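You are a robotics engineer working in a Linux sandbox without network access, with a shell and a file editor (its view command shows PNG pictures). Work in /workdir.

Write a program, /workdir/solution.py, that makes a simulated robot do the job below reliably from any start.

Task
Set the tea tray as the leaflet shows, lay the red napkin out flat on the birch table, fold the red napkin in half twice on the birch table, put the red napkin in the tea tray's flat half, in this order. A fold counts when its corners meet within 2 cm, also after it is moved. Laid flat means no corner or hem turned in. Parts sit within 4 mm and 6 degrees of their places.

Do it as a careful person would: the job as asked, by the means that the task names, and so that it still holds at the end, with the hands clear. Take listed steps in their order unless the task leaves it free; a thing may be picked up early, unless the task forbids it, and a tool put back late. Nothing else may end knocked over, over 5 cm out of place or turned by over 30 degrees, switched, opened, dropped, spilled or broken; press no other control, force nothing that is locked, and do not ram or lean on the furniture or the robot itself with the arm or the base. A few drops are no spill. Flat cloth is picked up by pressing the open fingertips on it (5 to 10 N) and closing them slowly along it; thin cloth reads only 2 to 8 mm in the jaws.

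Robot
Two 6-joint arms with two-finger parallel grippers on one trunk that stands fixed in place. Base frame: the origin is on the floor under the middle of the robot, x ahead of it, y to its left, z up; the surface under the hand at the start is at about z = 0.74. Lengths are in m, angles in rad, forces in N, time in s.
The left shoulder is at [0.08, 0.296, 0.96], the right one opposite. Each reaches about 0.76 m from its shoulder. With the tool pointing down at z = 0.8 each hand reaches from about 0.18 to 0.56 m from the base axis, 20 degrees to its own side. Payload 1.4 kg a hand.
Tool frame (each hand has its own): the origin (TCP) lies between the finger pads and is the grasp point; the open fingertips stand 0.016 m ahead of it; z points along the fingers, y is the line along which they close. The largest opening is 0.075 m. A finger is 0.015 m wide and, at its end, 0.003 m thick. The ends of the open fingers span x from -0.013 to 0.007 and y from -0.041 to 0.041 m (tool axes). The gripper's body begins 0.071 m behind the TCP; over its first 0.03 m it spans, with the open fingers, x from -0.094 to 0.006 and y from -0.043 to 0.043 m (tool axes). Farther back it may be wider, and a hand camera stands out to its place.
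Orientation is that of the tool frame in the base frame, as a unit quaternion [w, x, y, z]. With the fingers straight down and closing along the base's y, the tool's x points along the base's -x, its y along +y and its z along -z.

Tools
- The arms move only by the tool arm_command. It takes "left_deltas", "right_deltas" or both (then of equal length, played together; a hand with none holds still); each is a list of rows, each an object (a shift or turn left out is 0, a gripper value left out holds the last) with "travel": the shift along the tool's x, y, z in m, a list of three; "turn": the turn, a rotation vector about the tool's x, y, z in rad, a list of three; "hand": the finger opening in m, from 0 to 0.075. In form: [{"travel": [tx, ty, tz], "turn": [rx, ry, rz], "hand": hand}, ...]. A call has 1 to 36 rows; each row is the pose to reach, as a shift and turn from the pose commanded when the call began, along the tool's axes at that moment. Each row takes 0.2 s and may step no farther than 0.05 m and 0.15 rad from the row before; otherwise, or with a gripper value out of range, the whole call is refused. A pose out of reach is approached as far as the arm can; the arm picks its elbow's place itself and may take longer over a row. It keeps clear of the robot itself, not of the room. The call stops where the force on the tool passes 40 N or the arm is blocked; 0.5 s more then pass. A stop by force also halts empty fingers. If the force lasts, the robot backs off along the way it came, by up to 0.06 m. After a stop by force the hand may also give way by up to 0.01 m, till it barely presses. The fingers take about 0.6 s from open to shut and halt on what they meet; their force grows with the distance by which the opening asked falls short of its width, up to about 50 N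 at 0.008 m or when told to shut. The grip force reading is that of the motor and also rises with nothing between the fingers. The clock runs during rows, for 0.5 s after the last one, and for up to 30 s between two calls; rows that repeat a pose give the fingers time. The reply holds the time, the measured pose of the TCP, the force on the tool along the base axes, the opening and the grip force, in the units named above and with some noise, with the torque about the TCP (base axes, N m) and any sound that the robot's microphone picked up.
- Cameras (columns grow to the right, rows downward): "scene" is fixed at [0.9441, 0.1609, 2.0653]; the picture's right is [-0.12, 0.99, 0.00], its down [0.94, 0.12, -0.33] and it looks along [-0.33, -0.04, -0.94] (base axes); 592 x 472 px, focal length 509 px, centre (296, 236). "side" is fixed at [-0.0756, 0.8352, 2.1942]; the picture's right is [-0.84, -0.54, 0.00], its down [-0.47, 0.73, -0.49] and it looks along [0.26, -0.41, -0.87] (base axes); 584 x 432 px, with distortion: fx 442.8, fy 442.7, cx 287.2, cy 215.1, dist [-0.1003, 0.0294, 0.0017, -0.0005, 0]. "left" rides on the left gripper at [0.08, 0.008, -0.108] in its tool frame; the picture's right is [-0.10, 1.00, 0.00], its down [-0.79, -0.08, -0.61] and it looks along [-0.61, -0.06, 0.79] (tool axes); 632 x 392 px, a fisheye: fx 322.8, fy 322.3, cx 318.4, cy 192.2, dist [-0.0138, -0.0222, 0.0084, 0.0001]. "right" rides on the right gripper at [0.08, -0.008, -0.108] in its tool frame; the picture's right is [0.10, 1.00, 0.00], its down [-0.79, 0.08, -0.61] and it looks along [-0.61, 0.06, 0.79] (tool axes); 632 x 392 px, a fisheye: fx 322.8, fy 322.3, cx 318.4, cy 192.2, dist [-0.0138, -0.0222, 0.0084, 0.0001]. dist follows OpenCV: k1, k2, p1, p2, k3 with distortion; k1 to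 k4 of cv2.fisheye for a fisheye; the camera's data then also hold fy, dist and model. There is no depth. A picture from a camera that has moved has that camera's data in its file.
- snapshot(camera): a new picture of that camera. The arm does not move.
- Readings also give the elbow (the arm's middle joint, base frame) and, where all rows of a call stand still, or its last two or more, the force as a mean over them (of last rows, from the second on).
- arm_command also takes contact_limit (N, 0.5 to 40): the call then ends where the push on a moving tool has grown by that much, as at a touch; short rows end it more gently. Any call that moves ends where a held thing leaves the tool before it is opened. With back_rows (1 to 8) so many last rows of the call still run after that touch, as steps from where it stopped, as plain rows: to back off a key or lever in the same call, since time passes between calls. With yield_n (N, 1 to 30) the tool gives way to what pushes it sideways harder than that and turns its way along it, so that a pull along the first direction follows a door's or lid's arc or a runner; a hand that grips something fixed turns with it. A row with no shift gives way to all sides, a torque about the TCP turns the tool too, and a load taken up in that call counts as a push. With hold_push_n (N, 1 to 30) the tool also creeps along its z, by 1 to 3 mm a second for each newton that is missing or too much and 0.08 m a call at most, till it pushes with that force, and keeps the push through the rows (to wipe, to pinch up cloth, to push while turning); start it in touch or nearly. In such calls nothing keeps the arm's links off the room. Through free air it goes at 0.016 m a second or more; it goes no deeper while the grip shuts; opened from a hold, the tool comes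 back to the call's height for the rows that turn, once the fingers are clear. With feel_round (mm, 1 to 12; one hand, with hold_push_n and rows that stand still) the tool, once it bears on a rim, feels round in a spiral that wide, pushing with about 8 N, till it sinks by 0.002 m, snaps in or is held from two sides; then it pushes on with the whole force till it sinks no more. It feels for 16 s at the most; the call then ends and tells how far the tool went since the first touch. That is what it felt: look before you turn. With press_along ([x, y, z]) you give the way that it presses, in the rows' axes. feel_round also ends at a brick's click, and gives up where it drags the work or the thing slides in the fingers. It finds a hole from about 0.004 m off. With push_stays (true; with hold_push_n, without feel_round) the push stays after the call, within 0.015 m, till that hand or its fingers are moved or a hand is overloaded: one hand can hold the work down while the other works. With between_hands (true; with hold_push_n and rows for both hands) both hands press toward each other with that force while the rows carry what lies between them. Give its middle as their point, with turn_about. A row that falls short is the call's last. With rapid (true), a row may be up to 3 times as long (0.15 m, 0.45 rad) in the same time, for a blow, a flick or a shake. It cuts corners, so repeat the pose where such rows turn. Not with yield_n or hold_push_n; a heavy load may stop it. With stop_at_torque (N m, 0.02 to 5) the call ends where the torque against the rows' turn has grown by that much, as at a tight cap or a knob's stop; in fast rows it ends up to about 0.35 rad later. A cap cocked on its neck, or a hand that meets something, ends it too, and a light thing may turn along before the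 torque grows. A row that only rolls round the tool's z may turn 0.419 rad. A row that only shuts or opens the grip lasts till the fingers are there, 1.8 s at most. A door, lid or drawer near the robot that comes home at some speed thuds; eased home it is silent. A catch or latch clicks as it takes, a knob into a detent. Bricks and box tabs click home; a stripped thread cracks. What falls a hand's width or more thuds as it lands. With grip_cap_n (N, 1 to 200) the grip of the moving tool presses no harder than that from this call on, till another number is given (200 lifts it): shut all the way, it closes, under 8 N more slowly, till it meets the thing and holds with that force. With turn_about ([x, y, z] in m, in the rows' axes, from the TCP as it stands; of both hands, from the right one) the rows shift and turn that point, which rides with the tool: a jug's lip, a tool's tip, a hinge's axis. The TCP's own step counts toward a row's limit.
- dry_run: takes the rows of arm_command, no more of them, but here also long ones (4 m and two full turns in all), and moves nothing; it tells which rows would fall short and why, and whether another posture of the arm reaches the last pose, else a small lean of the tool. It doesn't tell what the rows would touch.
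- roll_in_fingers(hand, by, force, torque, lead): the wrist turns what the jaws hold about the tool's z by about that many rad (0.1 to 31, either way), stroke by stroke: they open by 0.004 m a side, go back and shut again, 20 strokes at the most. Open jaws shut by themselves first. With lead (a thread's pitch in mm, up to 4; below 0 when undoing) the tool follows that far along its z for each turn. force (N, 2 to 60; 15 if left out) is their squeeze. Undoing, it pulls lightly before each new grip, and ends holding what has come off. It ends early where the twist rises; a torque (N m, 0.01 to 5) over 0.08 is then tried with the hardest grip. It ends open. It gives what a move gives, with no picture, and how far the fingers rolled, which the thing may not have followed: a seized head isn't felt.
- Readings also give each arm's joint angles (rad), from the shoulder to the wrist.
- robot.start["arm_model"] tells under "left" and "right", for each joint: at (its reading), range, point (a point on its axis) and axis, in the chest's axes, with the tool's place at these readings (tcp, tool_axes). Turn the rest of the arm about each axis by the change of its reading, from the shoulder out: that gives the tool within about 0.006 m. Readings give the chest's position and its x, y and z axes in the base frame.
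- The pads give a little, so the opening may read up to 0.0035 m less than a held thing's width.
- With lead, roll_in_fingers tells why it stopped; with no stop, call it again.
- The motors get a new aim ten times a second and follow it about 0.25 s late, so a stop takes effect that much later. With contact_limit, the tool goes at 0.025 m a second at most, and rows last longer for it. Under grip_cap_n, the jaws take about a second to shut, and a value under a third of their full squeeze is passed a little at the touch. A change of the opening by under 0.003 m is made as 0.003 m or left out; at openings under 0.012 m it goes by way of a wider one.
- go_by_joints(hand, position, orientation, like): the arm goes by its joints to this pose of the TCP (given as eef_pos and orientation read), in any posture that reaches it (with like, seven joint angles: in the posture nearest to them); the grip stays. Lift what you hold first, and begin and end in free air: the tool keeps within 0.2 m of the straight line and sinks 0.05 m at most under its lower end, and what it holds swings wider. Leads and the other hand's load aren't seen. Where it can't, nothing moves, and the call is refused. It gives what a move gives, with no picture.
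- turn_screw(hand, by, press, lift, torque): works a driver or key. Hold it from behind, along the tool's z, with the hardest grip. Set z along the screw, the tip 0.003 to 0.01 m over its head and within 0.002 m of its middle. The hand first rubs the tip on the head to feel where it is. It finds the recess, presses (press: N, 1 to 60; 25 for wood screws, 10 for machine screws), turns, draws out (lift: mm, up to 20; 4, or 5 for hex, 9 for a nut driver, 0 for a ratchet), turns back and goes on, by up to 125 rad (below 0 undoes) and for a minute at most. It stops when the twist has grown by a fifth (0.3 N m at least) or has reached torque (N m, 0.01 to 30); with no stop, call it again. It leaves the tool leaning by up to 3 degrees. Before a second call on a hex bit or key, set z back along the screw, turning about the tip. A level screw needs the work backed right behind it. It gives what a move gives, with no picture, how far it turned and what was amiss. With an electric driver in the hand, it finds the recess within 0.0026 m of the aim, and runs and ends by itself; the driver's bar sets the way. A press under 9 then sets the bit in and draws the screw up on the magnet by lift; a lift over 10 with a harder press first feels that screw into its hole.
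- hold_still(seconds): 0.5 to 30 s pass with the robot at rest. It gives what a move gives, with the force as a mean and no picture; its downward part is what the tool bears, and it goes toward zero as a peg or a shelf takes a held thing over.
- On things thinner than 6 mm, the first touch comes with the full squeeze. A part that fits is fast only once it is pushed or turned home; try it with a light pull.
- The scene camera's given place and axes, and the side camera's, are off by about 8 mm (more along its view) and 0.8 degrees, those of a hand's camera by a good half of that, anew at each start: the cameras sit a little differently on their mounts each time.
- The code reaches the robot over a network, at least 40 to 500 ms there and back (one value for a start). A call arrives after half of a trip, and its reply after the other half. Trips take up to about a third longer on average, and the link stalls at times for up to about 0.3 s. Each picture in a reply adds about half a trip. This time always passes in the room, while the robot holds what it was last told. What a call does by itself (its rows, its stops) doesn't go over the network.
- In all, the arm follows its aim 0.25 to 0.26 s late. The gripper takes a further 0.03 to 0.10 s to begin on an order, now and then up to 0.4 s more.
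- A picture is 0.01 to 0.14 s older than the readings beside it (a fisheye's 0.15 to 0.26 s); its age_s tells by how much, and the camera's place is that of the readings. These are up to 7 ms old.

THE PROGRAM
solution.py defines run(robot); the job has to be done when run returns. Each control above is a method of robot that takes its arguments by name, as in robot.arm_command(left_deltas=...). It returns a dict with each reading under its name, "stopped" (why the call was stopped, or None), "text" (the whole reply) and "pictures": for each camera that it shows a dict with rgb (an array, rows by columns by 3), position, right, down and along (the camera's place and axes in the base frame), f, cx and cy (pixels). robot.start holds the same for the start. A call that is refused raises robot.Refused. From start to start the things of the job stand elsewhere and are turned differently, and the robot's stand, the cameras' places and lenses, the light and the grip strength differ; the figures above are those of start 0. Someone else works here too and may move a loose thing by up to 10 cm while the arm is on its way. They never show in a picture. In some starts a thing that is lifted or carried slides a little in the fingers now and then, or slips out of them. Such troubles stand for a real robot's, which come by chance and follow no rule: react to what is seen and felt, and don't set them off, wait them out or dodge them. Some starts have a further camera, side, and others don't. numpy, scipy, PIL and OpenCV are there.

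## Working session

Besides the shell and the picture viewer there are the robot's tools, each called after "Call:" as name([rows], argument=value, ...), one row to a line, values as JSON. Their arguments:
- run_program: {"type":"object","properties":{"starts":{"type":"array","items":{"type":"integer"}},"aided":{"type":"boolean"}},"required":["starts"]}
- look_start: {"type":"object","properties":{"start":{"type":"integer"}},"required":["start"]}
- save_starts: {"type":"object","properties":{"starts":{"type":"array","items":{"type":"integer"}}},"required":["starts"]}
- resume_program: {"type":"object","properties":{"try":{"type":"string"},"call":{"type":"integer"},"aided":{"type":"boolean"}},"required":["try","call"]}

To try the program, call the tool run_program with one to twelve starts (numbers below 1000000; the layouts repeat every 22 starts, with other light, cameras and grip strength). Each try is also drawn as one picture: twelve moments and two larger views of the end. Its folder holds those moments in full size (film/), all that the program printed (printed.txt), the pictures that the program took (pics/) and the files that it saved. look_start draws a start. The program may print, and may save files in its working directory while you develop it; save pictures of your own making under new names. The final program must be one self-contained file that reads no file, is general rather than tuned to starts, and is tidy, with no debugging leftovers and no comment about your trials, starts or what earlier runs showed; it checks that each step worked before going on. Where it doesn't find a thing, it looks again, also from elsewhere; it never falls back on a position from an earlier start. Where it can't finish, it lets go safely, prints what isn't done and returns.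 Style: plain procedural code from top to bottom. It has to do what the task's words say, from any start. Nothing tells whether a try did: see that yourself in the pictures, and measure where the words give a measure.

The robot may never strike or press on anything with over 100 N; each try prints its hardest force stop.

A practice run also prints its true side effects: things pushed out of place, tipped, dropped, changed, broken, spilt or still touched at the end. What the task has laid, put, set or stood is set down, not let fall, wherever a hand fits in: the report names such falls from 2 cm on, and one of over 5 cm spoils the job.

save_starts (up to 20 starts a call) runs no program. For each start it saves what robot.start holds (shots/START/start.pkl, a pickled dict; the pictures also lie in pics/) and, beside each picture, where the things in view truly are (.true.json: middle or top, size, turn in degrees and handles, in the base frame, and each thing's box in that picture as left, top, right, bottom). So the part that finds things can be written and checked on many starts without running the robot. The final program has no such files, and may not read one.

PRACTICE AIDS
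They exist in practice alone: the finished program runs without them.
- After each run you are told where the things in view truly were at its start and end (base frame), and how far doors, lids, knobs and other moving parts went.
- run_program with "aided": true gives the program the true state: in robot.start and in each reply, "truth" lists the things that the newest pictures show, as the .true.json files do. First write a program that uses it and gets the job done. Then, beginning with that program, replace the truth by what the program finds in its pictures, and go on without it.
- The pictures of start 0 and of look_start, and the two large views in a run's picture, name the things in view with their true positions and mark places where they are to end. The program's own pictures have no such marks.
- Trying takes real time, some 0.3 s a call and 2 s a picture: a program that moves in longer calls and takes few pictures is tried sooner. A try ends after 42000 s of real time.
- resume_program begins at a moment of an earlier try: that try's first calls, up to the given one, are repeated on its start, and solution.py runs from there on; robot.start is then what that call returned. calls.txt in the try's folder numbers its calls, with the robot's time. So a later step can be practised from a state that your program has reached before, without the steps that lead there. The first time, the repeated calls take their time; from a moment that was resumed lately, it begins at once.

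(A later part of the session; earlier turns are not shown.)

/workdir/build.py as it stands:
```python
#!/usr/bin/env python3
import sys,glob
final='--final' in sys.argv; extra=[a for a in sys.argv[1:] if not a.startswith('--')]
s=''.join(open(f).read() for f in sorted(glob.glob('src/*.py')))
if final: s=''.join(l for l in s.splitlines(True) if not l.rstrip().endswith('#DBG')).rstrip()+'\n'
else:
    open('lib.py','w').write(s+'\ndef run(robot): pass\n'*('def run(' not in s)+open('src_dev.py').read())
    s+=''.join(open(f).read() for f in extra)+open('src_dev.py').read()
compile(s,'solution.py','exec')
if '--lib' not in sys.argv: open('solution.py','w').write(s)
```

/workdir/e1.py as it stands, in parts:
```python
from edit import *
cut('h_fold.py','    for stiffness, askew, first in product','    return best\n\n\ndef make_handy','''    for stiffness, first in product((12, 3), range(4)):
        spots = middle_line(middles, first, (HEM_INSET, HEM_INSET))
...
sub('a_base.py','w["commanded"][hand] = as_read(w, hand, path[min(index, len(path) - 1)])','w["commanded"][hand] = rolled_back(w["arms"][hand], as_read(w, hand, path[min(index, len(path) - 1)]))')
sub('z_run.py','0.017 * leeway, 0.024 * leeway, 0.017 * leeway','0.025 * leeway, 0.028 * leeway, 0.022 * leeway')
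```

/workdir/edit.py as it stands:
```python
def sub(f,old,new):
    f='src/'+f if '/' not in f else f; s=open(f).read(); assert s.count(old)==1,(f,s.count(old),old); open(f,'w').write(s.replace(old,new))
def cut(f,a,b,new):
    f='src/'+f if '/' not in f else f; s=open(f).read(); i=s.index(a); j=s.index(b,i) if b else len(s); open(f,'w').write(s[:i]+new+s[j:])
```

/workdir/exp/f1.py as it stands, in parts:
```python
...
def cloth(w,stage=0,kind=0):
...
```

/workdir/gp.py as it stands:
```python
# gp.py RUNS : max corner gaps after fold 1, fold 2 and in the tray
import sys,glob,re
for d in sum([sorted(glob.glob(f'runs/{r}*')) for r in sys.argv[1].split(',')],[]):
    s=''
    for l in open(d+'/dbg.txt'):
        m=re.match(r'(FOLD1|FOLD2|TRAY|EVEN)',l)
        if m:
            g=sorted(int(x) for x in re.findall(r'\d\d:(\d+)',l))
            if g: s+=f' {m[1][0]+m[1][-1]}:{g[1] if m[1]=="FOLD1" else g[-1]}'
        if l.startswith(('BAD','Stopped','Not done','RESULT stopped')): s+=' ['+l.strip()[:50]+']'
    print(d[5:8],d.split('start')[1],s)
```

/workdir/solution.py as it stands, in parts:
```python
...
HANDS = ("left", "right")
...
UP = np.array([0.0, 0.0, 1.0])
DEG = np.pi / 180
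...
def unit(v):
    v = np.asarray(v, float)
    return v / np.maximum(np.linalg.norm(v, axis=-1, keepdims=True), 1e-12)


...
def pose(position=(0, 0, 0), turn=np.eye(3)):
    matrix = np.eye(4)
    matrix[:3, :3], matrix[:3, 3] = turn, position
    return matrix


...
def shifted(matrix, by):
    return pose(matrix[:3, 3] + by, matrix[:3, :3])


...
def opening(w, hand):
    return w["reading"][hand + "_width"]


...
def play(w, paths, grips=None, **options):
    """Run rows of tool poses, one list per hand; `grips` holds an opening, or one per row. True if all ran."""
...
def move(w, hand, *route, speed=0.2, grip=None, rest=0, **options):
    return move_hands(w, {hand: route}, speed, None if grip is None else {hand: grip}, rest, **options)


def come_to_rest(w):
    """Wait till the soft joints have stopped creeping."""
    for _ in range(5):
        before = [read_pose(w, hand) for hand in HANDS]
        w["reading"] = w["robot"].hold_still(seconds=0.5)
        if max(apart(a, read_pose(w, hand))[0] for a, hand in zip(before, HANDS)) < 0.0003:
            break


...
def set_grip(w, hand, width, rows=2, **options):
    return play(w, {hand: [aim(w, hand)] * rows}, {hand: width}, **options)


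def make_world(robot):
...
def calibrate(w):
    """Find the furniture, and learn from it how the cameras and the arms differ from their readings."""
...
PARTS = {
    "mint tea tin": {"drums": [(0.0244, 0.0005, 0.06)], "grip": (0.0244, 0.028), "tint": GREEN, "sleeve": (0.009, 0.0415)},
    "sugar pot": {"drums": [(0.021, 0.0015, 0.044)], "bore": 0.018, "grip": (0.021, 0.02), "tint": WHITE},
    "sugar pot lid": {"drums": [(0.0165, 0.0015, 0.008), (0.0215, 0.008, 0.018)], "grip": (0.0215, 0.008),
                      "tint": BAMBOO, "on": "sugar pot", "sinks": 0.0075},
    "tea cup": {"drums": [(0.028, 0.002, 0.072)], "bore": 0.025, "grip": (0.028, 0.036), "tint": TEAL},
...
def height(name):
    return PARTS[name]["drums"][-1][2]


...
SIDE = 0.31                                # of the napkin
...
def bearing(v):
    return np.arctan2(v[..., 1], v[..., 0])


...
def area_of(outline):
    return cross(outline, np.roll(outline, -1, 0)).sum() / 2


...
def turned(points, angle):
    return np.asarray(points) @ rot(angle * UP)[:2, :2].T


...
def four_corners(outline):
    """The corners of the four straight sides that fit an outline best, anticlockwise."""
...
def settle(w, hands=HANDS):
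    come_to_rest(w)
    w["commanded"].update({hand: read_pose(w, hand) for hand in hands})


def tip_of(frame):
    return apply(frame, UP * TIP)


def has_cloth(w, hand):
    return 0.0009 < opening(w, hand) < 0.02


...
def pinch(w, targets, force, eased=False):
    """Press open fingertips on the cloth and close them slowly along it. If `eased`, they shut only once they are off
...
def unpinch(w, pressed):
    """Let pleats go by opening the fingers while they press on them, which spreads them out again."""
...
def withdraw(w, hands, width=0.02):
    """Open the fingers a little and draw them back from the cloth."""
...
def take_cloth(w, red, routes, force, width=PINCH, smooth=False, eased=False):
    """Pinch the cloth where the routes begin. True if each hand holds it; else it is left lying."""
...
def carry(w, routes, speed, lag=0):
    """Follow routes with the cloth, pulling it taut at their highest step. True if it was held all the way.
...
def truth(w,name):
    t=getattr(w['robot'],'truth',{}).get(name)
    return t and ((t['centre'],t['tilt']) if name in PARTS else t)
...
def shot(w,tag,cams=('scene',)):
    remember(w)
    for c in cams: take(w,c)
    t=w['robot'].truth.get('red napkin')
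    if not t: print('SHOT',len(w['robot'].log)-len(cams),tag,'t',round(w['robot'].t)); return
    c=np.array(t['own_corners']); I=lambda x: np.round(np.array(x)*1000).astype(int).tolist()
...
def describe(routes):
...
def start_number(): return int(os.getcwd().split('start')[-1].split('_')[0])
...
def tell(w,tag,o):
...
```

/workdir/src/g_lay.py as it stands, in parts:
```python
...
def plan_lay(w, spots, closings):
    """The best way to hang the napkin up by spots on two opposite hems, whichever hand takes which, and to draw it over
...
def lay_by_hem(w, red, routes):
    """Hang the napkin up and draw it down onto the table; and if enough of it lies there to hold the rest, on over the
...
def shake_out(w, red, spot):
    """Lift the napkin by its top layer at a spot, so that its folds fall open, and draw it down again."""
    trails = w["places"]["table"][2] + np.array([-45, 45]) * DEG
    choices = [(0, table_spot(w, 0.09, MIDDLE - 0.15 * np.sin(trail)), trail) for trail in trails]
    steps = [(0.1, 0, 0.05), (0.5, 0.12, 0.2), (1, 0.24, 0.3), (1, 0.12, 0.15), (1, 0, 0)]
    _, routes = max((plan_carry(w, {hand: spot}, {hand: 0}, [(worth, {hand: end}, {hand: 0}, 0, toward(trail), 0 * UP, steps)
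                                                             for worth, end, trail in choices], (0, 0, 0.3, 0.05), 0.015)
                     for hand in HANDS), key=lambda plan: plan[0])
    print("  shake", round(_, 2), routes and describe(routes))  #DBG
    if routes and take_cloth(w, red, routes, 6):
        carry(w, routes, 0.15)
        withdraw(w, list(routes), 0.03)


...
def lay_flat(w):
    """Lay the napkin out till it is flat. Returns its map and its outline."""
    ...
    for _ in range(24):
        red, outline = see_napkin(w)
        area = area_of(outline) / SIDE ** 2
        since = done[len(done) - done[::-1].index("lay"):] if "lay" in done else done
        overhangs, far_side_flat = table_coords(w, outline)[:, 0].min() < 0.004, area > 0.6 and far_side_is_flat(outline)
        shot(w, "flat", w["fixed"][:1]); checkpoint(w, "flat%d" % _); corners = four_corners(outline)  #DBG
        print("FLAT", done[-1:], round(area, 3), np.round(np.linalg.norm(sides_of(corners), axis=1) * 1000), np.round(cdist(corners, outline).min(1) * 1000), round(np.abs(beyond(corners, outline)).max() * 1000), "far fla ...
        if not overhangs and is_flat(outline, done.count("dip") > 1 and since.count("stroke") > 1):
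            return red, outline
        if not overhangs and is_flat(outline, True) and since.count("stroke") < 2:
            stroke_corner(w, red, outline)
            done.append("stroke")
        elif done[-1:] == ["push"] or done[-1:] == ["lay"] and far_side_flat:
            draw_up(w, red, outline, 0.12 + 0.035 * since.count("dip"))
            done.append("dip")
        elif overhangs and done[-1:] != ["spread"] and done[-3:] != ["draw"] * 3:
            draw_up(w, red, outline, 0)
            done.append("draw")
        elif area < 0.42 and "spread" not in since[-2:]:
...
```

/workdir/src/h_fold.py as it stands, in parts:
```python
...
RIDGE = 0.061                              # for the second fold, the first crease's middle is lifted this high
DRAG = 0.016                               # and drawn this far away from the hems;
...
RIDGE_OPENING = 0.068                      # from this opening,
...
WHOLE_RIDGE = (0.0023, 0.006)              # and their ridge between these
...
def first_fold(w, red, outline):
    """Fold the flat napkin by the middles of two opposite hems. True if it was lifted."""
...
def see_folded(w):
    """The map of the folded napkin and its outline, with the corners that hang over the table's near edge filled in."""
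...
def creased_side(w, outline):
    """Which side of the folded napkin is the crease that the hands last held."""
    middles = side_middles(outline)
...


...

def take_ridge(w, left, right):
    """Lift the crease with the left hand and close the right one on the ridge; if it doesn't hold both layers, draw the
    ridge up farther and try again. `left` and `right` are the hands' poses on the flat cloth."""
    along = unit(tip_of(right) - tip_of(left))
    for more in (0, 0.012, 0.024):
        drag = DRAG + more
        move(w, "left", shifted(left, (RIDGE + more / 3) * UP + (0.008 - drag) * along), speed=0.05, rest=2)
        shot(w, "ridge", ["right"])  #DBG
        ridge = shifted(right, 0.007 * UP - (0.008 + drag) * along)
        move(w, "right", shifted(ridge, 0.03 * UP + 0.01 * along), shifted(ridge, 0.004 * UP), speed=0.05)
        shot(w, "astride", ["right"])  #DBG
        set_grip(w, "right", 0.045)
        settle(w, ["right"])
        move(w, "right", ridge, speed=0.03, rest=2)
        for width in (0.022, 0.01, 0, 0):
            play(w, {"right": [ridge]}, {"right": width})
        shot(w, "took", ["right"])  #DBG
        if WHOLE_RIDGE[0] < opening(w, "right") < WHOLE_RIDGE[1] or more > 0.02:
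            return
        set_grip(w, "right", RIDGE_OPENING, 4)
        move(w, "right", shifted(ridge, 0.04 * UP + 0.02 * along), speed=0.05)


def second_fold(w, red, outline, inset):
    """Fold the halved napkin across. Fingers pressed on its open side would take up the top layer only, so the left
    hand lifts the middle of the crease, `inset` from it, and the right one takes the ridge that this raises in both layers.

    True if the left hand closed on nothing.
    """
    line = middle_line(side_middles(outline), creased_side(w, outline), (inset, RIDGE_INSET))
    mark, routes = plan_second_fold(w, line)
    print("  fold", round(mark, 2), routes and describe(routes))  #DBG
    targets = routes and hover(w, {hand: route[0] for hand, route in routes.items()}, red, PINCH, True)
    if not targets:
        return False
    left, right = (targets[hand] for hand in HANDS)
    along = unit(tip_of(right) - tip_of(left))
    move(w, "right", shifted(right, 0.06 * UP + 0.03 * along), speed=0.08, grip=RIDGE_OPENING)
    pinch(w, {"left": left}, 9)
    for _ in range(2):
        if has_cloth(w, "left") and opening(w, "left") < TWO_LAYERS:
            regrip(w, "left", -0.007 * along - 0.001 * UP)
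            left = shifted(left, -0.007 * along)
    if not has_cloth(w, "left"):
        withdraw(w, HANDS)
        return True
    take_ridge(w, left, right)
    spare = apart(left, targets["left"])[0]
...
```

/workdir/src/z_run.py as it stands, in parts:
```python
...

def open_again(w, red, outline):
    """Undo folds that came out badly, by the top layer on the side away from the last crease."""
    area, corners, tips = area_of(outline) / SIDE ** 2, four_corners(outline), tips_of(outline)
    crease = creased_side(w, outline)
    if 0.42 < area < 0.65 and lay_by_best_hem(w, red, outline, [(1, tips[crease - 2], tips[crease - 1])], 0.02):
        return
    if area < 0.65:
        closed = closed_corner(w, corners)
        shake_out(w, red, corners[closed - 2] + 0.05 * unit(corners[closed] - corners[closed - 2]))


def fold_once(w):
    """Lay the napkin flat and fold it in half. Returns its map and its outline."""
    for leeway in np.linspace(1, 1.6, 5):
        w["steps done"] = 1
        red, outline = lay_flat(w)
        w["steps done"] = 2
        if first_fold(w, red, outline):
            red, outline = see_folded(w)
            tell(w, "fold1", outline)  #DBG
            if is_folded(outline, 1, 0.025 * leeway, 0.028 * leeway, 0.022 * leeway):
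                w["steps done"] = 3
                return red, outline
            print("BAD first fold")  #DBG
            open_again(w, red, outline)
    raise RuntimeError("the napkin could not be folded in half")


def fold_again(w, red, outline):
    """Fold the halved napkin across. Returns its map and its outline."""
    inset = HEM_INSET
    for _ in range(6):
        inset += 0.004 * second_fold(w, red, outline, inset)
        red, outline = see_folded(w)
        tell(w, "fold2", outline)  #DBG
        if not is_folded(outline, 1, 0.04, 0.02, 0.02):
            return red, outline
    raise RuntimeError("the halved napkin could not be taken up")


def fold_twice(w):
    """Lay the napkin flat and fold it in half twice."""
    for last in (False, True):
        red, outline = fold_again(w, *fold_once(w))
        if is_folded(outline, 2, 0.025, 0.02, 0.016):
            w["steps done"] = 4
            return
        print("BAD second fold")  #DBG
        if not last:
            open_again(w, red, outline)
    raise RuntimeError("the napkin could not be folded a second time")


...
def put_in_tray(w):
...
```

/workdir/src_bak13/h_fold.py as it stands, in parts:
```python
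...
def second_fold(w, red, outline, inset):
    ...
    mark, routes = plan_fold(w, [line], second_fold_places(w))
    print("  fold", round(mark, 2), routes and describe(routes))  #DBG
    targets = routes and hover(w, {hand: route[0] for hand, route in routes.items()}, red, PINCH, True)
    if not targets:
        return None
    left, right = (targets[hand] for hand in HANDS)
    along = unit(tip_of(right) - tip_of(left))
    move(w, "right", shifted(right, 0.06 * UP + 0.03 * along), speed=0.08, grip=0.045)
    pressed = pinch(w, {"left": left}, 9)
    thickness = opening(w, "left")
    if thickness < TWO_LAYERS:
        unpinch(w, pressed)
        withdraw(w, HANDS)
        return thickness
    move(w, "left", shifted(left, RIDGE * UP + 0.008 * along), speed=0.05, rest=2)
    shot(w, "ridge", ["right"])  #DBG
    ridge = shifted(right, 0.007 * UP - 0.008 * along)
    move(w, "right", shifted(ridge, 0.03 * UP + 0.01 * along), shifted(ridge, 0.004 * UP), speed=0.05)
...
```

```bash
cd /workdir && python3 - <<'E'
from edit import *
cut('h_fold.py','def take_ridge(w, left, right):','def second_fold(','''def take_ridge(w, left, right):
    """Lift the crease with the left hand and close the right one on the ridge; if it doesn't hold both layers, draw the
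    ridge up farther and try again. `left` and `right` are the hands' poses on the flat cloth. True if it is held."""
    along, level = unit(tip_of(right) - tip_of(left)), 0.007
    for more in (0, 0.012, 0.024):
        drag = DRAG + more
        move(w, "left", shifted(left, (RIDGE + more / 3) * UP + (0.008 - drag) * along), speed=0.05, rest=2)
        shot(w, "ridge", ["right"])  #DBG
        ridge = shifted(right, level * UP - (0.008 + drag) * along)
        move(w, "right", shifted(ridge, 0.03 * UP + 0.01 * along), shifted(ridge, 0.004 * UP), speed=0.05)
        shot(w, "astride", ["right"])  #DBG
        set_grip(w, "right", 0.045)
        settle(w, ["right"])
        move(w, "right", ridge, speed=0.03, rest=2)
        for width in (0.022, 0.01, 0, 0):
            play(w, {"right": [ridge]}, {"right": width})
        shot(w, "took", ["right"])  #DBG
        if WHOLE_RIDGE[0] < opening(w, "right") < WHOLE_RIDGE[1] + more / 4:
            return True
        level = 0.007 if has_cloth(w, "right") else 0
        set_grip(w, "right", RIDGE_OPENING, 4)
        move(w, "right", shifted(ridge, 0.04 * UP + 0.02 * along), speed=0.05)
    return False


''')
sub('h_fold.py','''    pinch(w, {"left": left}, 9)
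''','''    pressed = pinch(w, {"left": left}, 9)
''')
sub('h_fold.py','''    take_ridge(w, left, right)
''','''    if not take_ridge(w, left, right):
        move(w, "left", shifted(left, 0.01 * UP), speed=0.05)
        unpinch(w, pressed)
        withdraw(w, HANDS)
        return False
''')
cut('z_run.py','def open_again(w, red, outline):','def fold_once(','''def open_half(w, red, outline):
    """Lay the halved napkin out again by the corners of its top layer. False if they couldn't be taken."""
    near, far = np.roll(four_corners(outline), -creased_side(w, outline), 0)[2:]
    along, best = unit(far - near), (-1.5, None)
    for inset, askew in product((0.045, 0.07, 0.095), np.array([-45, 0, 45, 90]) * DEG):
        spots = np.array([near + 0.045 * along, far - inset * along]) + 0.04 * turned(along, np.pi / 2)
        mark, routes = plan_lay(w, spots, [bearing(along) + askew] * 2)
        best = max(best, (mark - 8 * inset, routes), key=lambda plan: plan[0])
    print("  open", round(best[0], 2), best[1] and describe(best[1]))  #DBG
    return bool(best[1]) and lay_by_hem(w, red, best[1])


def open_again(w, red, outline):
    """Undo folds that came out badly, by the top layer on the side away from the last crease."""
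    for tries in range(4):
        area, middle = area_of(outline) / SIDE ** 2, outline.mean(0)
        if area > 0.65 or area > 0.4 and tries < 2 and open_half(w, red, outline):
            return
        corner = outline[np.argmax(unit(outline - middle) @ turned(w["trail"], np.pi / 4))]
        if (area <= 0.4 or tries > 1) and shake_out(w, red, (middle + corner) / 2):
            return
        red, outline = see_folded(w)


''')
sub('g_lay.py','''    if routes and take_cloth(w, red, routes, 6):
        carry(w, routes, 0.15)
        withdraw(w, list(routes), 0.03)
''','''    if not routes or not take_cloth(w, red, routes, 6):
        return False
    carry(w, routes, 0.15)
    withdraw(w, list(routes), 0.03)
    return True
''')
sub('g_lay.py','''so that its folds fall open, and draw it down again."""''','''so that its folds fall open, and draw it down again. True if it was."""''')
sub('z_run.py','0.025 * leeway, 0.028 * leeway, 0.022 * leeway','0.028 * leeway, 0.02 * leeway, 0.0115 * leeway')
sub('z_run.py','np.linspace(1, 1.6, 5)','np.linspace(1, 2, 5)')
sub('z_run.py','''    for _ in range(6):
        inset +=''','''    for _ in range(5):
        inset +=''')
sub('z_run.py','''            return red, outline
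    raise RuntimeError("the halved napkin could not be taken up")
''','''            break
    return red, outline
''')
sub('z_run.py','for last in (False, True):','for last in (False, False, True):')
E
cat > exp/p4.py <<'E'
def begin(robot):
    w=make_world(robot); views=calibrate(w)
    for n in PARTS:
        t=robot.truth.get(n)
        if t: w['parts'][n]=pose(np.array(t['centre'])-UP*height(n)/2+np.r_[w['places']['table'][:2]-robot.truth['birch table']['top'][:2],0])
    return w
def run(robot):
    w=begin(robot)
    if start_number()%4==0:
        if first_fold(w,*lay_flat(w)):
            red,outline=see_folded(w); tell(w,'fold1',outline); print('BAD forced'); open_again(w,red,outline)
    fold_twice(w)
    put_in_tray(w)
E
./build.py exp/p4.py && python3 -m pyflakes solution.py 2>/dev/null | head
```

```text
(no output)
```

Call:
run_program(starts=[440,441,442,443,444,447,448,453,455,459,460,461], aided=true)

```text
start 440: the program ran to its end; ended at 1530 s after 895 calls; force stops 0; side effects: none; picture: runs/144_start440/film.png
truly, at the start (base frame, m): wooden tea tray middle [0.516, 0.351, 0.751], turned -86.0 degrees; tea cup middle [0.338, 0.543, 0.784], turned 59.0 degrees; mint tea tin middle [0.294, 0.283, 0.778], turned -112.0 degrees; sugar pot middle [0.341, 0.213, 0.77], turned 107.0 degrees; tea infuser middle [0.315, 0.46, 0.775], turned -90.0 degrees; cup lid middle [0.315, 0.37, 0.763], turned -90.0 degrees; sugar pot lid middle [0.285, 0.121, 0.757], turned -139.0 degrees; red napkin middle [0.42, -0.223, 0.756], its own corners [[0.445, -0.117, 0.765], [0.452, -0.228, 0.741], [0.47, -0.364, 0.75], [0.321, -0.165, 0.741]], 35% lying open; birch table top [0.63, 0.17, 0.74], turned -90.0 degrees; tea tray's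 flat half top [0.522, 0.274, 0.745], turned -86.0 degrees; drying board middle [0.315, 0.34, 0.744], turned -90.0 degrees
truly, at the end (base frame, m): wooden tea tray middle [0.516, 0.351, 0.751], turned -86.0 degrees; tea cup middle [0.338, 0.543, 0.784], turned 59.0 degrees; mint tea tin middle [0.294, 0.283, 0.778], turned -112.0 degrees; sugar pot middle [0.341, 0.213, 0.77], turned 107.0 degrees; tea infuser middle [0.315, 0.46, 0.775], turned -90.0 degrees; cup lid middle [0.315, 0.37, 0.763], turned -90.0 degrees; sugar pot lid middle [0.285, 0.121, 0.757], turned -139.0 degrees; red napkin middle [0.29, -0.103, 0.723], its own corners [[0.213, 0.084, 0.698], [0.47, -0.032, 0.751], [0.316, -0.208, 0.741], [0.241, -0.182, 0.601]], 59% lying open; birch table top [0.63, 0.17, 0.74], turned -90.0 degrees; tea tray's flat half top [0.522, 0.274, 0.745], turned -86.0 degrees; moisture meter middle [0.25, -0.617, 0.91], turned 90.0 degrees; drying board middle [0.315, 0.34, 0.744], turned -90.0 degrees
CRASH                           ~~~~~~~~~^^^
  File "solution.py", line 2797, in fold_once
    red, outline = lay_flat(w)
                   ~~~~~~~~^^^
  File "solution.py", line 2423, in lay_flat
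    raise RuntimeError("the napkin could not be laid flat")
RuntimeError: the napkin could not be laid flat

start 441: the program ran to its end; ended at 756 s after 452 calls; force stops 0; side effects: none; picture: runs/144_start441/film.png
truly, at the start (base frame, m): wooden tea tray middle [0.598, 0.327, 0.751], turned -90.0 degrees; tea cup middle [0.407, 0.533, 0.784], turned 14.0 degrees; mint tea tin middle [0.441, 0.246, 0.778], turned -9.0 degrees; sugar pot middle [0.429, 0.168, 0.77], turned 73.0 degrees; tea infuser middle [0.415, 0.41, 0.775], turned -90.0 degrees; cup lid middle [0.415, 0.32, 0.763], turned -90.0 degrees; sugar pot lid middle [0.392, 0.089, 0.757], turned -18.0 degrees; red napkin middle [0.475, -0.276, 0.756], its own corners [[0.496, -0.176, 0.761], [0.502, -0.27, 0.741], [0.552, -0.415, 0.761], [0.412, -0.248, 0.741]], 36% lying open; birch table top [0.73, 0.12, 0.74], turned -90.0 degrees; tea tray's flat half top [0.598, 0.251, 0.745], turned -90.0 degrees; drying board middle [0.415, 0.29, 0.744], turned -90.0 degrees
truly, at the end (base frame, m): wooden tea tray middle [0.598, 0.327, 0.751], turned -90.0 degrees; tea cup middle [0.407, 0.533, 0.784], turned 14.0 degrees; mint tea tin middle [0.441, 0.246, 0.778], turned -9.0 degrees; sugar pot middle [0.429, 0.168, 0.77], turned 73.0 degrees; tea infuser middle [0.415, 0.41, 0.775], turned -90.0 degrees; cup lid middle [0.415, 0.32, 0.763], turned -90.0 degrees; sugar pot lid middle [0.403, 0.134, 0.757], turned 8.0 degrees; red napkin middle [0.607, 0.246, 0.748], its own corners [[0.542, 0.17, 0.748], [0.54, 0.171, 0.747], [0.544, 0.16, 0.746], [0.546, 0.158, 0.746]], 27% lying open; birch table top [0.73, 0.12, 0.74], turned -90.0 degrees; tea tray's flat half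 top [0.598, 0.251, 0.745], turned -90.0 degrees; moisture meter middle [0.35, -0.667, 0.91], turned 90.0 degrees; copper watering jug middle [0.138, -0.731, 0.962], turned -70.0 degrees; drying board middle [0.415, 0.29, 0.744], turned -90.0 degrees; soaking bowl middle [-0.07, -0.68, 0.928], turned 90.0 degrees; seed jar lid middle [0.01, -0.85, 0.984], turned 90.0 degrees; seed jar middle [0.01, -0.85, 0.944], turned 90.0 degrees

start 442: the program ran to its end; ended at 537 s after 338 calls; force stops 0; side effects: none; picture: runs/144_start442/film.png
truly, at the start (base frame, m): wooden tea tray middle [0.506, 0.338, 0.751], turned -89.0 degrees; tea cup middle [0.294, 0.544, 0.784], turned 162.0 degrees; mint tea tin middle [0.306, 0.262, 0.778], turned -24.0 degrees; sugar pot middle [0.303, 0.187, 0.77], turned -136.0 degrees; tea infuser middle [0.293, 0.449, 0.775], turned -5.0 degrees; cup lid middle [0.281, 0.362, 0.763], turned 121.0 degrees; sugar pot lid middle [0.277, 0.111, 0.757], turned 56.0 degrees; red napkin middle [0.441, -0.239, 0.758], its own corners [[0.493, -0.146, 0.749], [0.486, -0.255, 0.741], [0.436, -0.402, 0.741], [0.358, -0.151, 0.741]], 37% lying open; birch table top [0.63, 0.17, 0.74], turned -90.0 degrees; tea tray's flat half top [0.508, 0.262, 0.745], turned -89.0 degrees; drying board middle [0.315, 0.34, 0.744], turned -90.0 degrees
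truly, at the end (base frame, m): wooden tea tray middle [0.506, 0.338, 0.751], turned -89.0 degrees; tea cup middle [0.294, 0.544, 0.784], turned 162.0 degrees; mint tea tin middle [0.306, 0.262, 0.778], turned -24.0 degrees; sugar pot middle [0.303, 0.187, 0.77], turned -136.0 degrees; tea infuser middle [0.293, 0.449, 0.775], turned -5.0 degrees; cup lid middle [0.281, 0.362, 0.763], turned 121.0 degrees; sugar pot lid middle [0.262, 0.14, 0.753], turned 103.0 degrees; red napkin middle [0.517, 0.257, 0.748], its own corners [[0.454, 0.171, 0.746], [0.461, 0.178, 0.754], [0.45, 0.175, 0.747], [0.453, 0.177, 0.746]], 26% lying open; birch table top [0.63, 0.17, 0.74], turned -90.0 degrees; tea tray's flat half top [0.508, 0.262, 0.745], turned -89.0 degrees; moisture meter middle [0.25, -0.617, 0.91], turned 90.0 degrees; copper watering jug middle [0.038, -0.681, 0.962], turned -70.0 degrees; drying board middle [0.315, 0.34, 0.744], turned -90.0 degrees; seedling tray middle [0.52, -0.66, 0.934], turned 90.0 degrees; soaking bowl middle [-0.17, -0.63, 0.928], turned 90.0 degrees

start 443: the program ran to its end; ended at 540 s after 317 calls; force stops 0; side effects: none; picture: runs/144_start443/film.png
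truly, at the start (base frame, m): wooden tea tray middle [0.51, 0.28, 0.751], turned -90.0 degrees; tea cup middle [0.337, 0.496, 0.784], turned 13.0 degrees; mint tea tin middle [0.315, 0.234, 0.778], turned -90.0 degrees; sugar pot middle [0.315, 0.154, 0.77], turned -90.0 degrees; tea infuser middle [0.315, 0.41, 0.775], turned -90.0 degrees; cup lid middle [0.35, 0.333, 0.763], turned 3.0 degrees; sugar pot lid middle [0.315, 0.077, 0.757], turned -90.0 degrees; red napkin middle [0.444, -0.316, 0.758], its own corners [[0.508, -0.225, 0.765], [0.483, -0.339, 0.741], [0.423, -0.467, 0.741], [0.384, -0.219, 0.741]], 35% lying open; birch table top [0.63, 0.12, 0.74], turned -90.0 degrees; tea tray's flat half top [0.51, 0.204, 0.745], turned -90.0 degrees; drying board middle [0.315, 0.29, 0.744], turned -90.0 degrees
truly, at the end (base frame, m): wooden tea tray middle [0.51, 0.28, 0.751], turned -90.0 degrees; tea cup middle [0.337, 0.496, 0.784], turned 13.0 degrees; mint tea tin middle [0.315, 0.234, 0.778], turned -90.0 degrees; sugar pot middle [0.315, 0.154, 0.77], turned -90.0 degrees; tea infuser middle [0.315, 0.41, 0.775], turned -90.0 degrees; cup lid middle [0.35, 0.333, 0.763], turned 3.0 degrees; sugar pot lid middle [0.328, 0.114, 0.757], turned -35.0 degrees; red napkin middle [0.525, 0.204, 0.75], its own corners [[0.456, 0.123, 0.746], [0.477, 0.121, 0.755], [0.458, 0.12, 0.746], [0.453, 0.126, 0.746]], 24% lying open; birch table top [0.63, 0.12, 0.74], turned -90.0 degrees; tea tray's flat half top [0.51, 0.204, 0.745], turned -90.0 degrees; moisture meter middle [0.25, -0.667, 0.91], turned 90.0 degrees; copper watering jug middle [0.038, -0.731, 0.962], turned -70.0 degrees; drying board middle [0.315, 0.29, 0.744], turned -90.0 degrees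; seedling tray middle [0.52, -0.71, 0.934], turned 90.0 degrees

start 444: the program ran to its end; ended at 657 s after 418 calls; force stops 0; side effects: desk napkin on the floor; picture: runs/144_start444/film.png
truly, at the start (base frame, m): wooden tea tray middle [0.618, 0.302, 0.751], turned -90.0 degrees; tea cup middle [0.437, 0.5, 0.784], turned 177.0 degrees; mint tea tin middle [0.363, 0.216, 0.776], turned -172.0 degrees; sugar pot middle [0.448, 0.142, 0.77], turned 151.0 degrees; tea infuser middle [0.427, 0.395, 0.775], turned 178.0 degrees; cup lid middle [0.415, 0.32, 0.763], turned -90.0 degrees; sugar pot lid middle [0.39, 0.051, 0.757], turned -122.0 degrees; red napkin middle [0.54, -0.257, 0.759], its own corners [[0.582, -0.157, 0.756], [0.591, -0.281, 0.741], [0.547, -0.413, 0.741], [0.438, -0.173, 0.741]], 37% lying open; birch table top [0.73, 0.12, 0.74], turned -90.0 degrees; tea tray's flat half top [0.618, 0.226, 0.745], turned -90.0 degrees; drying board middle [0.415, 0.29, 0.744], turned -90.0 degrees
truly, at the end (base frame, m): wooden tea tray middle [0.618, 0.308, 0.751], turned -90.0 degrees; tea cup middle [0.437, 0.5, 0.784], turned 177.0 degrees; mint tea tin middle [0.363, 0.216, 0.776], turned -172.0 degrees; sugar pot middle [0.448, 0.142, 0.77], turned 151.0 degrees; tea infuser middle [0.427, 0.395, 0.775], turned 178.0 degrees; cup lid middle [0.415, 0.32, 0.763], turned -90.0 degrees; sugar pot lid middle [0.39, 0.051, 0.757], turned -122.0 degrees; red napkin middle [0.328, -0.283, 0.014], its own corners [[0.208, -0.345, 0.001], [0.351, -0.144, 0.018], [0.374, -0.162, 0.009], [0.302, -0.374, 0.001]], 31% lying open; birch table top [0.73, 0.12, 0.74], turned -90.0 degrees; tea tray's flat half top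 [0.617, 0.231, 0.745], turned -90.0 degrees; moisture meter middle [0.35, -0.667, 0.91], turned 90.0 degrees; copper watering jug middle [0.138, -0.731, 0.962], turned -70.0 degrees; drying board middle [0.415, 0.29, 0.744], turned -90.0 degrees; soaking bowl middle [-0.07, -0.68, 0.928], turned 90.0 degrees; seed jar lid middle [0.01, -0.85, 0.984], turned 90.0 degrees
CRASH ~~~~~~^^^
  File "solution.py", line 2391, in lay_flat
    red, outline = see_napkin(w)
                   ~~~~~~~~~~^^^
  File "solution.py", line 1720, in see_napkin
    raise RuntimeError("the napkin is nowhere to be seen on the table")
RuntimeError: the napkin is nowhere to be seen on the table

start 447: the program ran to its end; ended at 739 s after 414 calls; force stops 0; side effects: none; picture: runs/144_start447/film.png
truly, at the start (base frame, m): wooden tea tray middle [0.664, 0.275, 0.751], turned -96.0 degrees; tea cup middle [0.444, 0.467, 0.784], turned -176.0 degrees; mint tea tin middle [0.41, 0.175, 0.775], turned -36.0 degrees; sugar pot middle [0.465, 0.104, 0.77], turned -90.0 degrees; tea infuser middle [0.406, 0.366, 0.771], turned 122.0 degrees; cup lid middle [0.468, 0.256, 0.763], turned -102.0 degrees; sugar pot lid middle [0.448, -0.021, 0.754], turned 94.0 degrees; red napkin middle [0.521, -0.326, 0.76], its own corners [[0.564, -0.221, 0.749], [0.545, -0.319, 0.741], [0.541, -0.467, 0.778], [0.465, -0.267, 0.741]], 32% lying open; birch table top [0.78, 0.07, 0.74], turned -90.0 degrees; tea tray's flat half top [0.656, 0.199, 0.745], turned -96.0 degrees; drying board middle [0.465, 0.24, 0.744], turned -90.0 degrees
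truly, at the end (base frame, m): wooden tea tray middle [0.664, 0.275, 0.751], turned -96.0 degrees; tea cup middle [0.444, 0.467, 0.784], turned -176.0 degrees; mint tea tin middle [0.409, 0.175, 0.775], turned -35.0 degrees; sugar pot middle [0.464, 0.112, 0.77], turned -83.0 degrees; tea infuser middle [0.406, 0.366, 0.771], turned 123.0 degrees; cup lid middle [0.468, 0.256, 0.763], turned -102.0 degrees; sugar pot lid middle [0.444, -0.021, 0.754], turned 88.0 degrees; red napkin middle [0.664, 0.201, 0.749], its own corners [[0.604, 0.118, 0.746], [0.589, 0.134, 0.754], [0.585, 0.131, 0.748], [0.596, 0.12, 0.746]], 26% lying open; birch table top [0.78, 0.07, 0.74], turned -90.0 degrees; tea tray's flat half top [0.656, 0.199, 0.745], turned -96.0 degrees; moisture meter middle [0.4, -0.717, 0.91], turned 90.0 degrees; copper watering jug middle [0.188, -0.781, 0.962], turned -70.0 degrees; soaking bowl middle [-0.02, -0.73, 0.928], turned 90.0 degrees; drying board middle [0.465, 0.24, 0.744], turned -90.0 degrees

start 448: the program ran to its end; ended at 639 s after 363 calls; force stops 0; side effects: desk napkin on the floor; picture: runs/144_start448/film.png
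truly, at the start (base frame, m): wooden tea tray middle [0.56, 0.23, 0.751], turned -90.0 degrees; tea cup middle [0.343, 0.505, 0.781], turned -78.0 degrees; mint tea tin middle [0.381, 0.192, 0.778], turned 75.0 degrees; sugar pot middle [0.308, 0.122, 0.766], turned 0.0 degrees; tea infuser middle [0.395, 0.366, 0.775], turned -42.0 degrees; cup lid middle [0.365, 0.27, 0.763], turned -90.0 degrees; sugar pot lid middle [0.365, 0.027, 0.757], turned -90.0 degrees; red napkin middle [0.475, -0.334, 0.758], its own corners [[0.541, -0.241, 0.759], [0.506, -0.34, 0.74], [0.489, -0.467, 0.741], [0.382, -0.24, 0.741]], 34% lying open; birch table top [0.68, 0.07, 0.74], turned -90.0 degrees; tea tray's flat half top [0.56, 0.154, 0.745], turned -90.0 degrees; drying board middle [0.365, 0.24, 0.744], turned -90.0 degrees
truly, at the end (base frame, m): wooden tea tray middle [0.56, 0.23, 0.751], turned -90.0 degrees; tea cup middle [0.343, 0.505, 0.781], turned -78.0 degrees; mint tea tin middle [0.381, 0.192, 0.778], turned 75.0 degrees; sugar pot middle [0.308, 0.122, 0.766], turned 0.0 degrees; tea infuser middle [0.395, 0.366, 0.775], turned -42.0 degrees; cup lid middle [0.365, 0.27, 0.763], turned -90.0 degrees; sugar pot lid middle [0.365, 0.027, 0.757], turned -90.0 degrees; red napkin middle [0.286, -0.273, 0.012], its own corners [[0.258, -0.089, 0.011], [0.243, -0.339, 0.02], [0.304, -0.465, 0.001], [0.347, -0.169, 0.001]], 31% lying open; birch table top [0.68, 0.07, 0.74], turned -90.0 degrees; tea tray's flat half top [0.56, 0.154, 0.745], turned -90.0 degrees; moisture meter middle [0.3, -0.717, 0.91], turned 90.0 degrees; copper watering jug middle [0.088, -0.781, 0.962], turned -70.0 degrees; drying board middle [0.365, 0.24, 0.744], turned -90.0 degrees
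CRASH ~~~~~~^^^
  File "solution.py", line 2391, in lay_flat
    red, outline = see_napkin(w)
                   ~~~~~~~~~~^^^
  File "solution.py", line 1720, in see_napkin
    raise RuntimeError("the napkin is nowhere to be seen on the table")
RuntimeError: the napkin is nowhere to be seen on the table

start 453: the program ran to its end; ended at 577 s after 310 calls; force stops 0; side effects: none; picture: runs/144_start453/film.png
truly, at the start (base frame, m): wooden tea tray middle [0.569, 0.284, 0.751], turned -89.0 degrees; tea cup middle [0.348, 0.529, 0.784], turned -12.0 degrees; mint tea tin middle [0.327, 0.224, 0.778], turned -50.0 degrees; sugar pot middle [0.365, 0.154, 0.77], turned -90.0 degrees; tea infuser middle [0.397, 0.416, 0.775], turned -113.0 degrees; cup lid middle [0.375, 0.31, 0.763], turned 5.0 degrees; sugar pot lid middle [0.365, 0.077, 0.757], turned -90.0 degrees; red napkin middle [0.477, -0.283, 0.757], its own corners [[0.556, -0.195, 0.752], [0.523, -0.302, 0.741], [0.476, -0.438, 0.761], [0.38, -0.205, 0.741]], 37% lying open; birch table top [0.68, 0.12, 0.74], turned -90.0 degrees; tea tray's flat half top [0.569, 0.208, 0.745], turned -89.0 degrees; drying board middle [0.365, 0.29, 0.744], turned -90.0 degrees
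truly, at the end (base frame, m): wooden tea tray middle [0.569, 0.284, 0.751], turned -89.0 degrees; tea cup middle [0.348, 0.529, 0.784], turned -12.0 degrees; mint tea tin middle [0.327, 0.224, 0.778], turned -50.0 degrees; sugar pot middle [0.365, 0.154, 0.77], turned -90.0 degrees; tea infuser middle [0.397, 0.416, 0.775], turned -113.0 degrees; cup lid middle [0.375, 0.31, 0.763], turned 5.0 degrees; sugar pot lid middle [0.366, 0.088, 0.757], turned -72.0 degrees; red napkin middle [0.569, 0.206, 0.748], its own corners [[0.498, 0.13, 0.746], [0.502, 0.132, 0.757], [0.495, 0.129, 0.747], [0.494, 0.132, 0.746]], 27% lying open; birch table top [0.68, 0.12, 0.74], turned -90.0 degrees; tea tray's flat half top [0.569, 0.208, 0.745], turned -89.0 degrees; moisture meter middle [0.3, -0.667, 0.91], turned 90.0 degrees; copper watering jug middle [0.088, -0.731, 0.962], turned -70.0 degrees; drying board middle [0.365, 0.29, 0.744], turned -90.0 degrees; soaking bowl middle [-0.12, -0.68, 0.928], turned 90.0 degrees; seedling tray middle [0.57, -0.71, 0.934], turned 90.0 degrees

start 455: the program ran to its end; ended at 624 s after 350 calls; force stops 0; side effects: none; picture: runs/144_start455/film.png
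truly, at the start (base frame, m): wooden tea tray middle [0.521, 0.302, 0.751], turned -89.0 degrees; tea cup middle [0.311, 0.53, 0.784], turned -168.0 degrees; mint tea tin middle [0.315, 0.234, 0.778], turned -90.0 degrees; sugar pot middle [0.315, 0.154, 0.77], turned -90.0 degrees; tea infuser middle [0.28, 0.407, 0.775], turned -38.0 degrees; cup lid middle [0.279, 0.306, 0.763], turned -10.0 degrees; sugar pot lid middle [0.315, 0.077, 0.757], turned -90.0 degrees; red napkin middle [0.459, -0.304, 0.758], its own corners [[0.457, -0.2, 0.761], [0.507, -0.289, 0.741], [0.546, -0.42, 0.741], [0.343, -0.276, 0.741]], 34% lying open; birch table top [0.63, 0.12, 0.74], turned -90.0 degrees; tea tray's flat half top [0.523, 0.226, 0.745], turned -89.0 degrees; drying board middle [0.315, 0.29, 0.744], turned -90.0 degrees
truly, at the end (base frame, m): wooden tea tray middle [0.521, 0.302, 0.751], turned -89.0 degrees; tea cup middle [0.311, 0.53, 0.784], turned -168.0 degrees; mint tea tin middle [0.315, 0.234, 0.778], turned -90.0 degrees; sugar pot middle [0.315, 0.154, 0.77], turned -90.0 degrees; tea infuser middle [0.28, 0.407, 0.775], turned -38.0 degrees; cup lid middle [0.279, 0.306, 0.763], turned -10.0 degrees; sugar pot lid middle [0.315, 0.111, 0.757], turned -29.0 degrees; red napkin middle [0.53, 0.213, 0.749], its own corners [[0.478, 0.125, 0.746], [0.488, 0.124, 0.752], [0.468, 0.125, 0.749], [0.461, 0.131, 0.746]], 27% lying open; birch table top [0.63, 0.12, 0.74], turned -90.0 degrees; tea tray's flat half top [0.522, 0.226, 0.745], turned -89.0 degrees; moisture meter middle [0.25, -0.667, 0.91], turned 90.0 degrees; copper watering jug middle [0.038, -0.731, 0.962], turned -70.0 degrees; drying board middle [0.315, 0.29, 0.744], turned -90.0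 degrees; seedling tray middle [0.52, -0.71, 0.934], turned 90.0 degrees

start 459: the program ran to its end; ended at 710 s after 385 calls; force stops 0; side effects: none; picture: runs/144_start459/film.png
truly, at the start (base frame, m): wooden tea tray middle [0.569, 0.386, 0.751], turned -89.0 degrees; tea cup middle [0.392, 0.622, 0.784], turned 116.0 degrees; mint tea tin middle [0.386, 0.323, 0.778], turned -13.0 degrees; sugar pot middle [0.308, 0.314, 0.766], turned -29.0 degrees; tea infuser middle [0.347, 0.53, 0.775], turned -67.0 degrees; cup lid middle [0.317, 0.448, 0.761], turned -91.0 degrees; sugar pot lid middle [0.403, 0.227, 0.757], turned -162.0 degrees; red napkin middle [0.453, -0.17, 0.757], its own corners [[0.474, -0.061, 0.75], [0.472, -0.166, 0.74], [0.53, -0.309, 0.767], [0.334, -0.137, 0.741]], 35% lying open; birch table top [0.68, 0.22, 0.74], turned -90.0 degrees; tea tray's flat half top [0.571, 0.309, 0.745], turned -89.0 degrees; drying board middle [0.365, 0.39, 0.744], turned -90.0 degrees
truly, at the end (base frame, m): wooden tea tray middle [0.569, 0.386, 0.751], turned -89.0 degrees; tea cup middle [0.392, 0.622, 0.784], turned 116.0 degrees; mint tea tin middle [0.386, 0.323, 0.778], turned -13.0 degrees; sugar pot middle [0.308, 0.314, 0.766], turned -29.0 degrees; tea infuser middle [0.347, 0.53, 0.775], turned -67.0 degrees; cup lid middle [0.317, 0.448, 0.761], turned -91.0 degrees; sugar pot lid middle [0.427, 0.253, 0.749], turned -136.0 degrees; red napkin middle [0.575, 0.312, 0.748], its own corners [[0.499, 0.243, 0.749], [0.495, 0.243, 0.747], [0.496, 0.24, 0.747], [0.506, 0.233, 0.746]], 27% lying open; birch table top [0.68, 0.22, 0.74], turned -90.0 degrees; tea tray's flat half top [0.57, 0.309, 0.745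], turned -89.0 degrees; moisture meter middle [0.3, -0.567, 0.91], turned 90.0 degrees; copper watering jug middle [0.088, -0.631, 0.962], turned -70.0 degrees; drying board middle [0.365, 0.39, 0.744], turned -90.0 degrees; seedling tray middle [0.57, -0.61, 0.934], turned 90.0 degrees

start 460: the program ran to its end; ended at 2218 s after 1376 calls; force stops 0; side effects: none; picture: runs/144_start460/film.png
truly, at the start (base frame, m): wooden tea tray middle [0.568, 0.291, 0.751], turned -92.0 degrees; tea cup middle [0.363, 0.521, 0.784], turned 32.0 degrees; mint tea tin middle [0.365, 0.234, 0.778], turned -90.0 degrees; sugar pot middle [0.336, 0.152, 0.77], turned -163.0 degrees; tea infuser middle [0.399, 0.413, 0.775], turned 170.0 degrees; cup lid middle [0.344, 0.319, 0.763], turned -148.0 degrees; sugar pot lid middle [0.365, 0.077, 0.757], turned -90.0 degrees; red napkin middle [0.426, -0.322, 0.758], its own corners [[0.483, -0.221, 0.753], [0.465, -0.343, 0.741], [0.438, -0.483, 0.743], [0.309, -0.254, 0.741]], 35% lying open; birch table top [0.68, 0.12, 0.74], turned -90.0 degrees; tea tray's flat half top [0.565, 0.215, 0.745], turned -92.0 degrees; drying board middle [0.365, 0.29, 0.744], turned -90.0 degrees
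truly, at the end (base frame, m): wooden tea tray middle [0.568, 0.291, 0.751], turned -92.0 degrees; tea cup middle [0.363, 0.521, 0.784], turned 32.0 degrees; mint tea tin middle [0.365, 0.234, 0.778], turned -90.0 degrees; sugar pot middle [0.336, 0.152, 0.77], turned -163.0 degrees; tea infuser middle [0.399, 0.413, 0.775], turned 170.0 degrees; cup lid middle [0.344, 0.319, 0.763], turned -148.0 degrees; sugar pot lid middle [0.363, 0.099, 0.757], turned -66.0 degrees; red napkin middle [0.58, 0.211, 0.749], its own corners [[0.505, 0.143, 0.746], [0.503, 0.144, 0.746], [0.507, 0.129, 0.746], [0.513, 0.13, 0.747]], 26% lying open; birch table top [0.68, 0.12, 0.74], turned -90.0 degrees; tea tray's flat half top [0.565, 0.215, 0.745], turned -92.0 degrees; moisture meter middle [0.3, -0.667, 0.91], turned 90.0 degrees; copper watering jug middle [0.088, -0.731, 0.962], turned -70.0 degrees; drying board middle [0.365, 0.29, 0.744], turned -90.0 degrees; soaking bowl middle [-0.12, -0.68, 0.928], turned 90.0 degrees; seedling tray middle [0.57, -0.71, 0.934], turned 90.0 degrees

start 461: the program ran to its end; ended at 930 s after 520 calls; force stops 0; side effects: none; picture: runs/144_start461/film.png
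truly, at the start (base frame, m): wooden tea tray middle [0.569, 0.346, 0.751], turned -89.0 degrees; tea cup middle [0.331, 0.563, 0.784], turned 162.0 degrees; mint tea tin middle [0.391, 0.368, 0.778], turned 86.0 degrees; sugar pot middle [0.419, 0.198, 0.767], turned 100.0 degrees; tea infuser middle [0.339, 0.469, 0.775], turned 103.0 degrees; cup lid middle [0.311, 0.385, 0.76], turned -81.0 degrees; sugar pot lid middle [0.34, 0.218, 0.757], turned 116.0 degrees; red napkin middle [0.498, -0.238, 0.756], its own corners [[0.586, -0.15, 0.751], [0.523, -0.231, 0.741], [0.501, -0.391, 0.741], [0.418, -0.155, 0.741]], 36% lying open; birch table top [0.68, 0.17, 0.74], turned -90.0 degrees; tea tray's flat half top [0.57, 0.27, 0.745], turned -89.0 degrees; drying board middle [0.365, 0.34, 0.744], turned -90.0 degrees
truly, at the end (base frame, m): wooden tea tray middle [0.569, 0.346, 0.751], turned -89.0 degrees; tea cup middle [0.331, 0.563, 0.784], turned 162.0 degrees; mint tea tin middle [0.391, 0.368, 0.778], turned 86.0 degrees; sugar pot middle [0.419, 0.198, 0.767], turned 100.0 degrees; tea infuser middle [0.339, 0.469, 0.775], turned 103.0 degrees; cup lid middle [0.311, 0.385, 0.76], turned -81.0 degrees; sugar pot lid middle [0.34, 0.218, 0.757], turned 116.0 degrees; red napkin middle [0.462, -0.097, 0.741], its own corners [[0.617, -0.254, 0.741], [0.302, -0.251, 0.742], [0.307, 0.055, 0.741], [0.617, 0.06, 0.741]], 99% lying open; birch table top [0.68, 0.17, 0.74], turned -90.0 degrees; tea tray's flat half top [0.57, 0.27, 0.745], turned -89.0 degrees; drying board middle [0.365, 0.34, 0.744], turned -90.0 degrees
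CRASH                           ~~~~~~~~~^^^
  File "solution.py", line 2797, in fold_once
    red, outline = lay_flat(w)
                   ~~~~~~~~^^^
  File "solution.py", line 2423, in lay_flat
    raise RuntimeError("the napkin could not be laid flat")
RuntimeError: the napkin could not be laid flat
```

```bash
cd /workdir; python3 gp.py 144 | cut -c1-200; python3 t136.py 144 | cut -c1-200
```

```text
144 440  F1:14 [BAD forced]
144 441  F1:5 F2:7 TY:14
144 442  F1:13 F2:10 TY:13
144 443  F1:8 F2:9 TY:26
144 444  F1:11 [BAD forced]
144 447  F1:14 F2:27 TY:23
144 448  F1:10 [BAD forced]
144 453  F1:14 F2:316 F2:13 TY:13
144 455  F1:10 F2:28 TY:28
144 459  F1:8 F2:11 TY:14
144 460  F1:8 [BAD forced] F1:21 [BAD first fold] F1:5 F2:22 TY:17
144 461 
144 440 3021 F1 far  -1   3 near  -0  12
144 441 2310 F1 far   1  -2 near  -2  -5 | fo  -3  -2 , -1   5 ,  0   1 g8 | tr   2  -2 ,-10   2 ,-11   4 g14
144 442 3021 F1 far   1   3 near  -0  12 | fo   6  -4 ,  2  -3 ,  6   4 g11 | tr   6  -1 , -1  -8 ,  2   3 g13
144 443 3021 F1 far  -1  -2 near  -1   6 | fo   0  -6 ,  4  -4 ,  7   0 g9 | tr   3  -3 ,  5 -24 ,  6  -5 g26
144 444 3021 F1 far  -2   2 near  -1   9
144 447 3021 F1 far  -5   3 near  -6  12 | fo   1 -12 ,-12  11 , -6  14 g28 | tr   2  -8 ,-14   7 ,-11  11 g23
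144 448 3021 F1 far  -5   1 near  -5   8
144 453 3021 F1 far  -4  -1 near  -6  10 | fo   2 -11 , -1  -8 ,  4   0 g14 | tr   2  -4 ,  0  -8 ,  3  -1 g14
144 455 3021 F1 far   1   1 near   6   8 | fo   9 -27 , 10 -24 , 12  -5 g28 | tr   6 -17 ,  7 -27 ,  6  -7 g29
144 459 2310 F1 far  -1  -5 near  -1  -4 | fo  -2 -11 ,  1  -1 ,  0  -1 g11 | tr   7 -10 , -3  -3 , -3   1 g15
144 460 3021 F1 far  -1  -2 near   2   8 | fo -22   5 ,-19   8 ,  0   3 g23 | tr -13   8 ,-14  10 ,  1   6 g17
mean  -1  -1  -1   6  -1  -9  -2  -2   3   2   2  -5  -4  -6  -1   2
std    2   3   4   6   9   9   9  10   5   5   6   7   8  13   6   5
```

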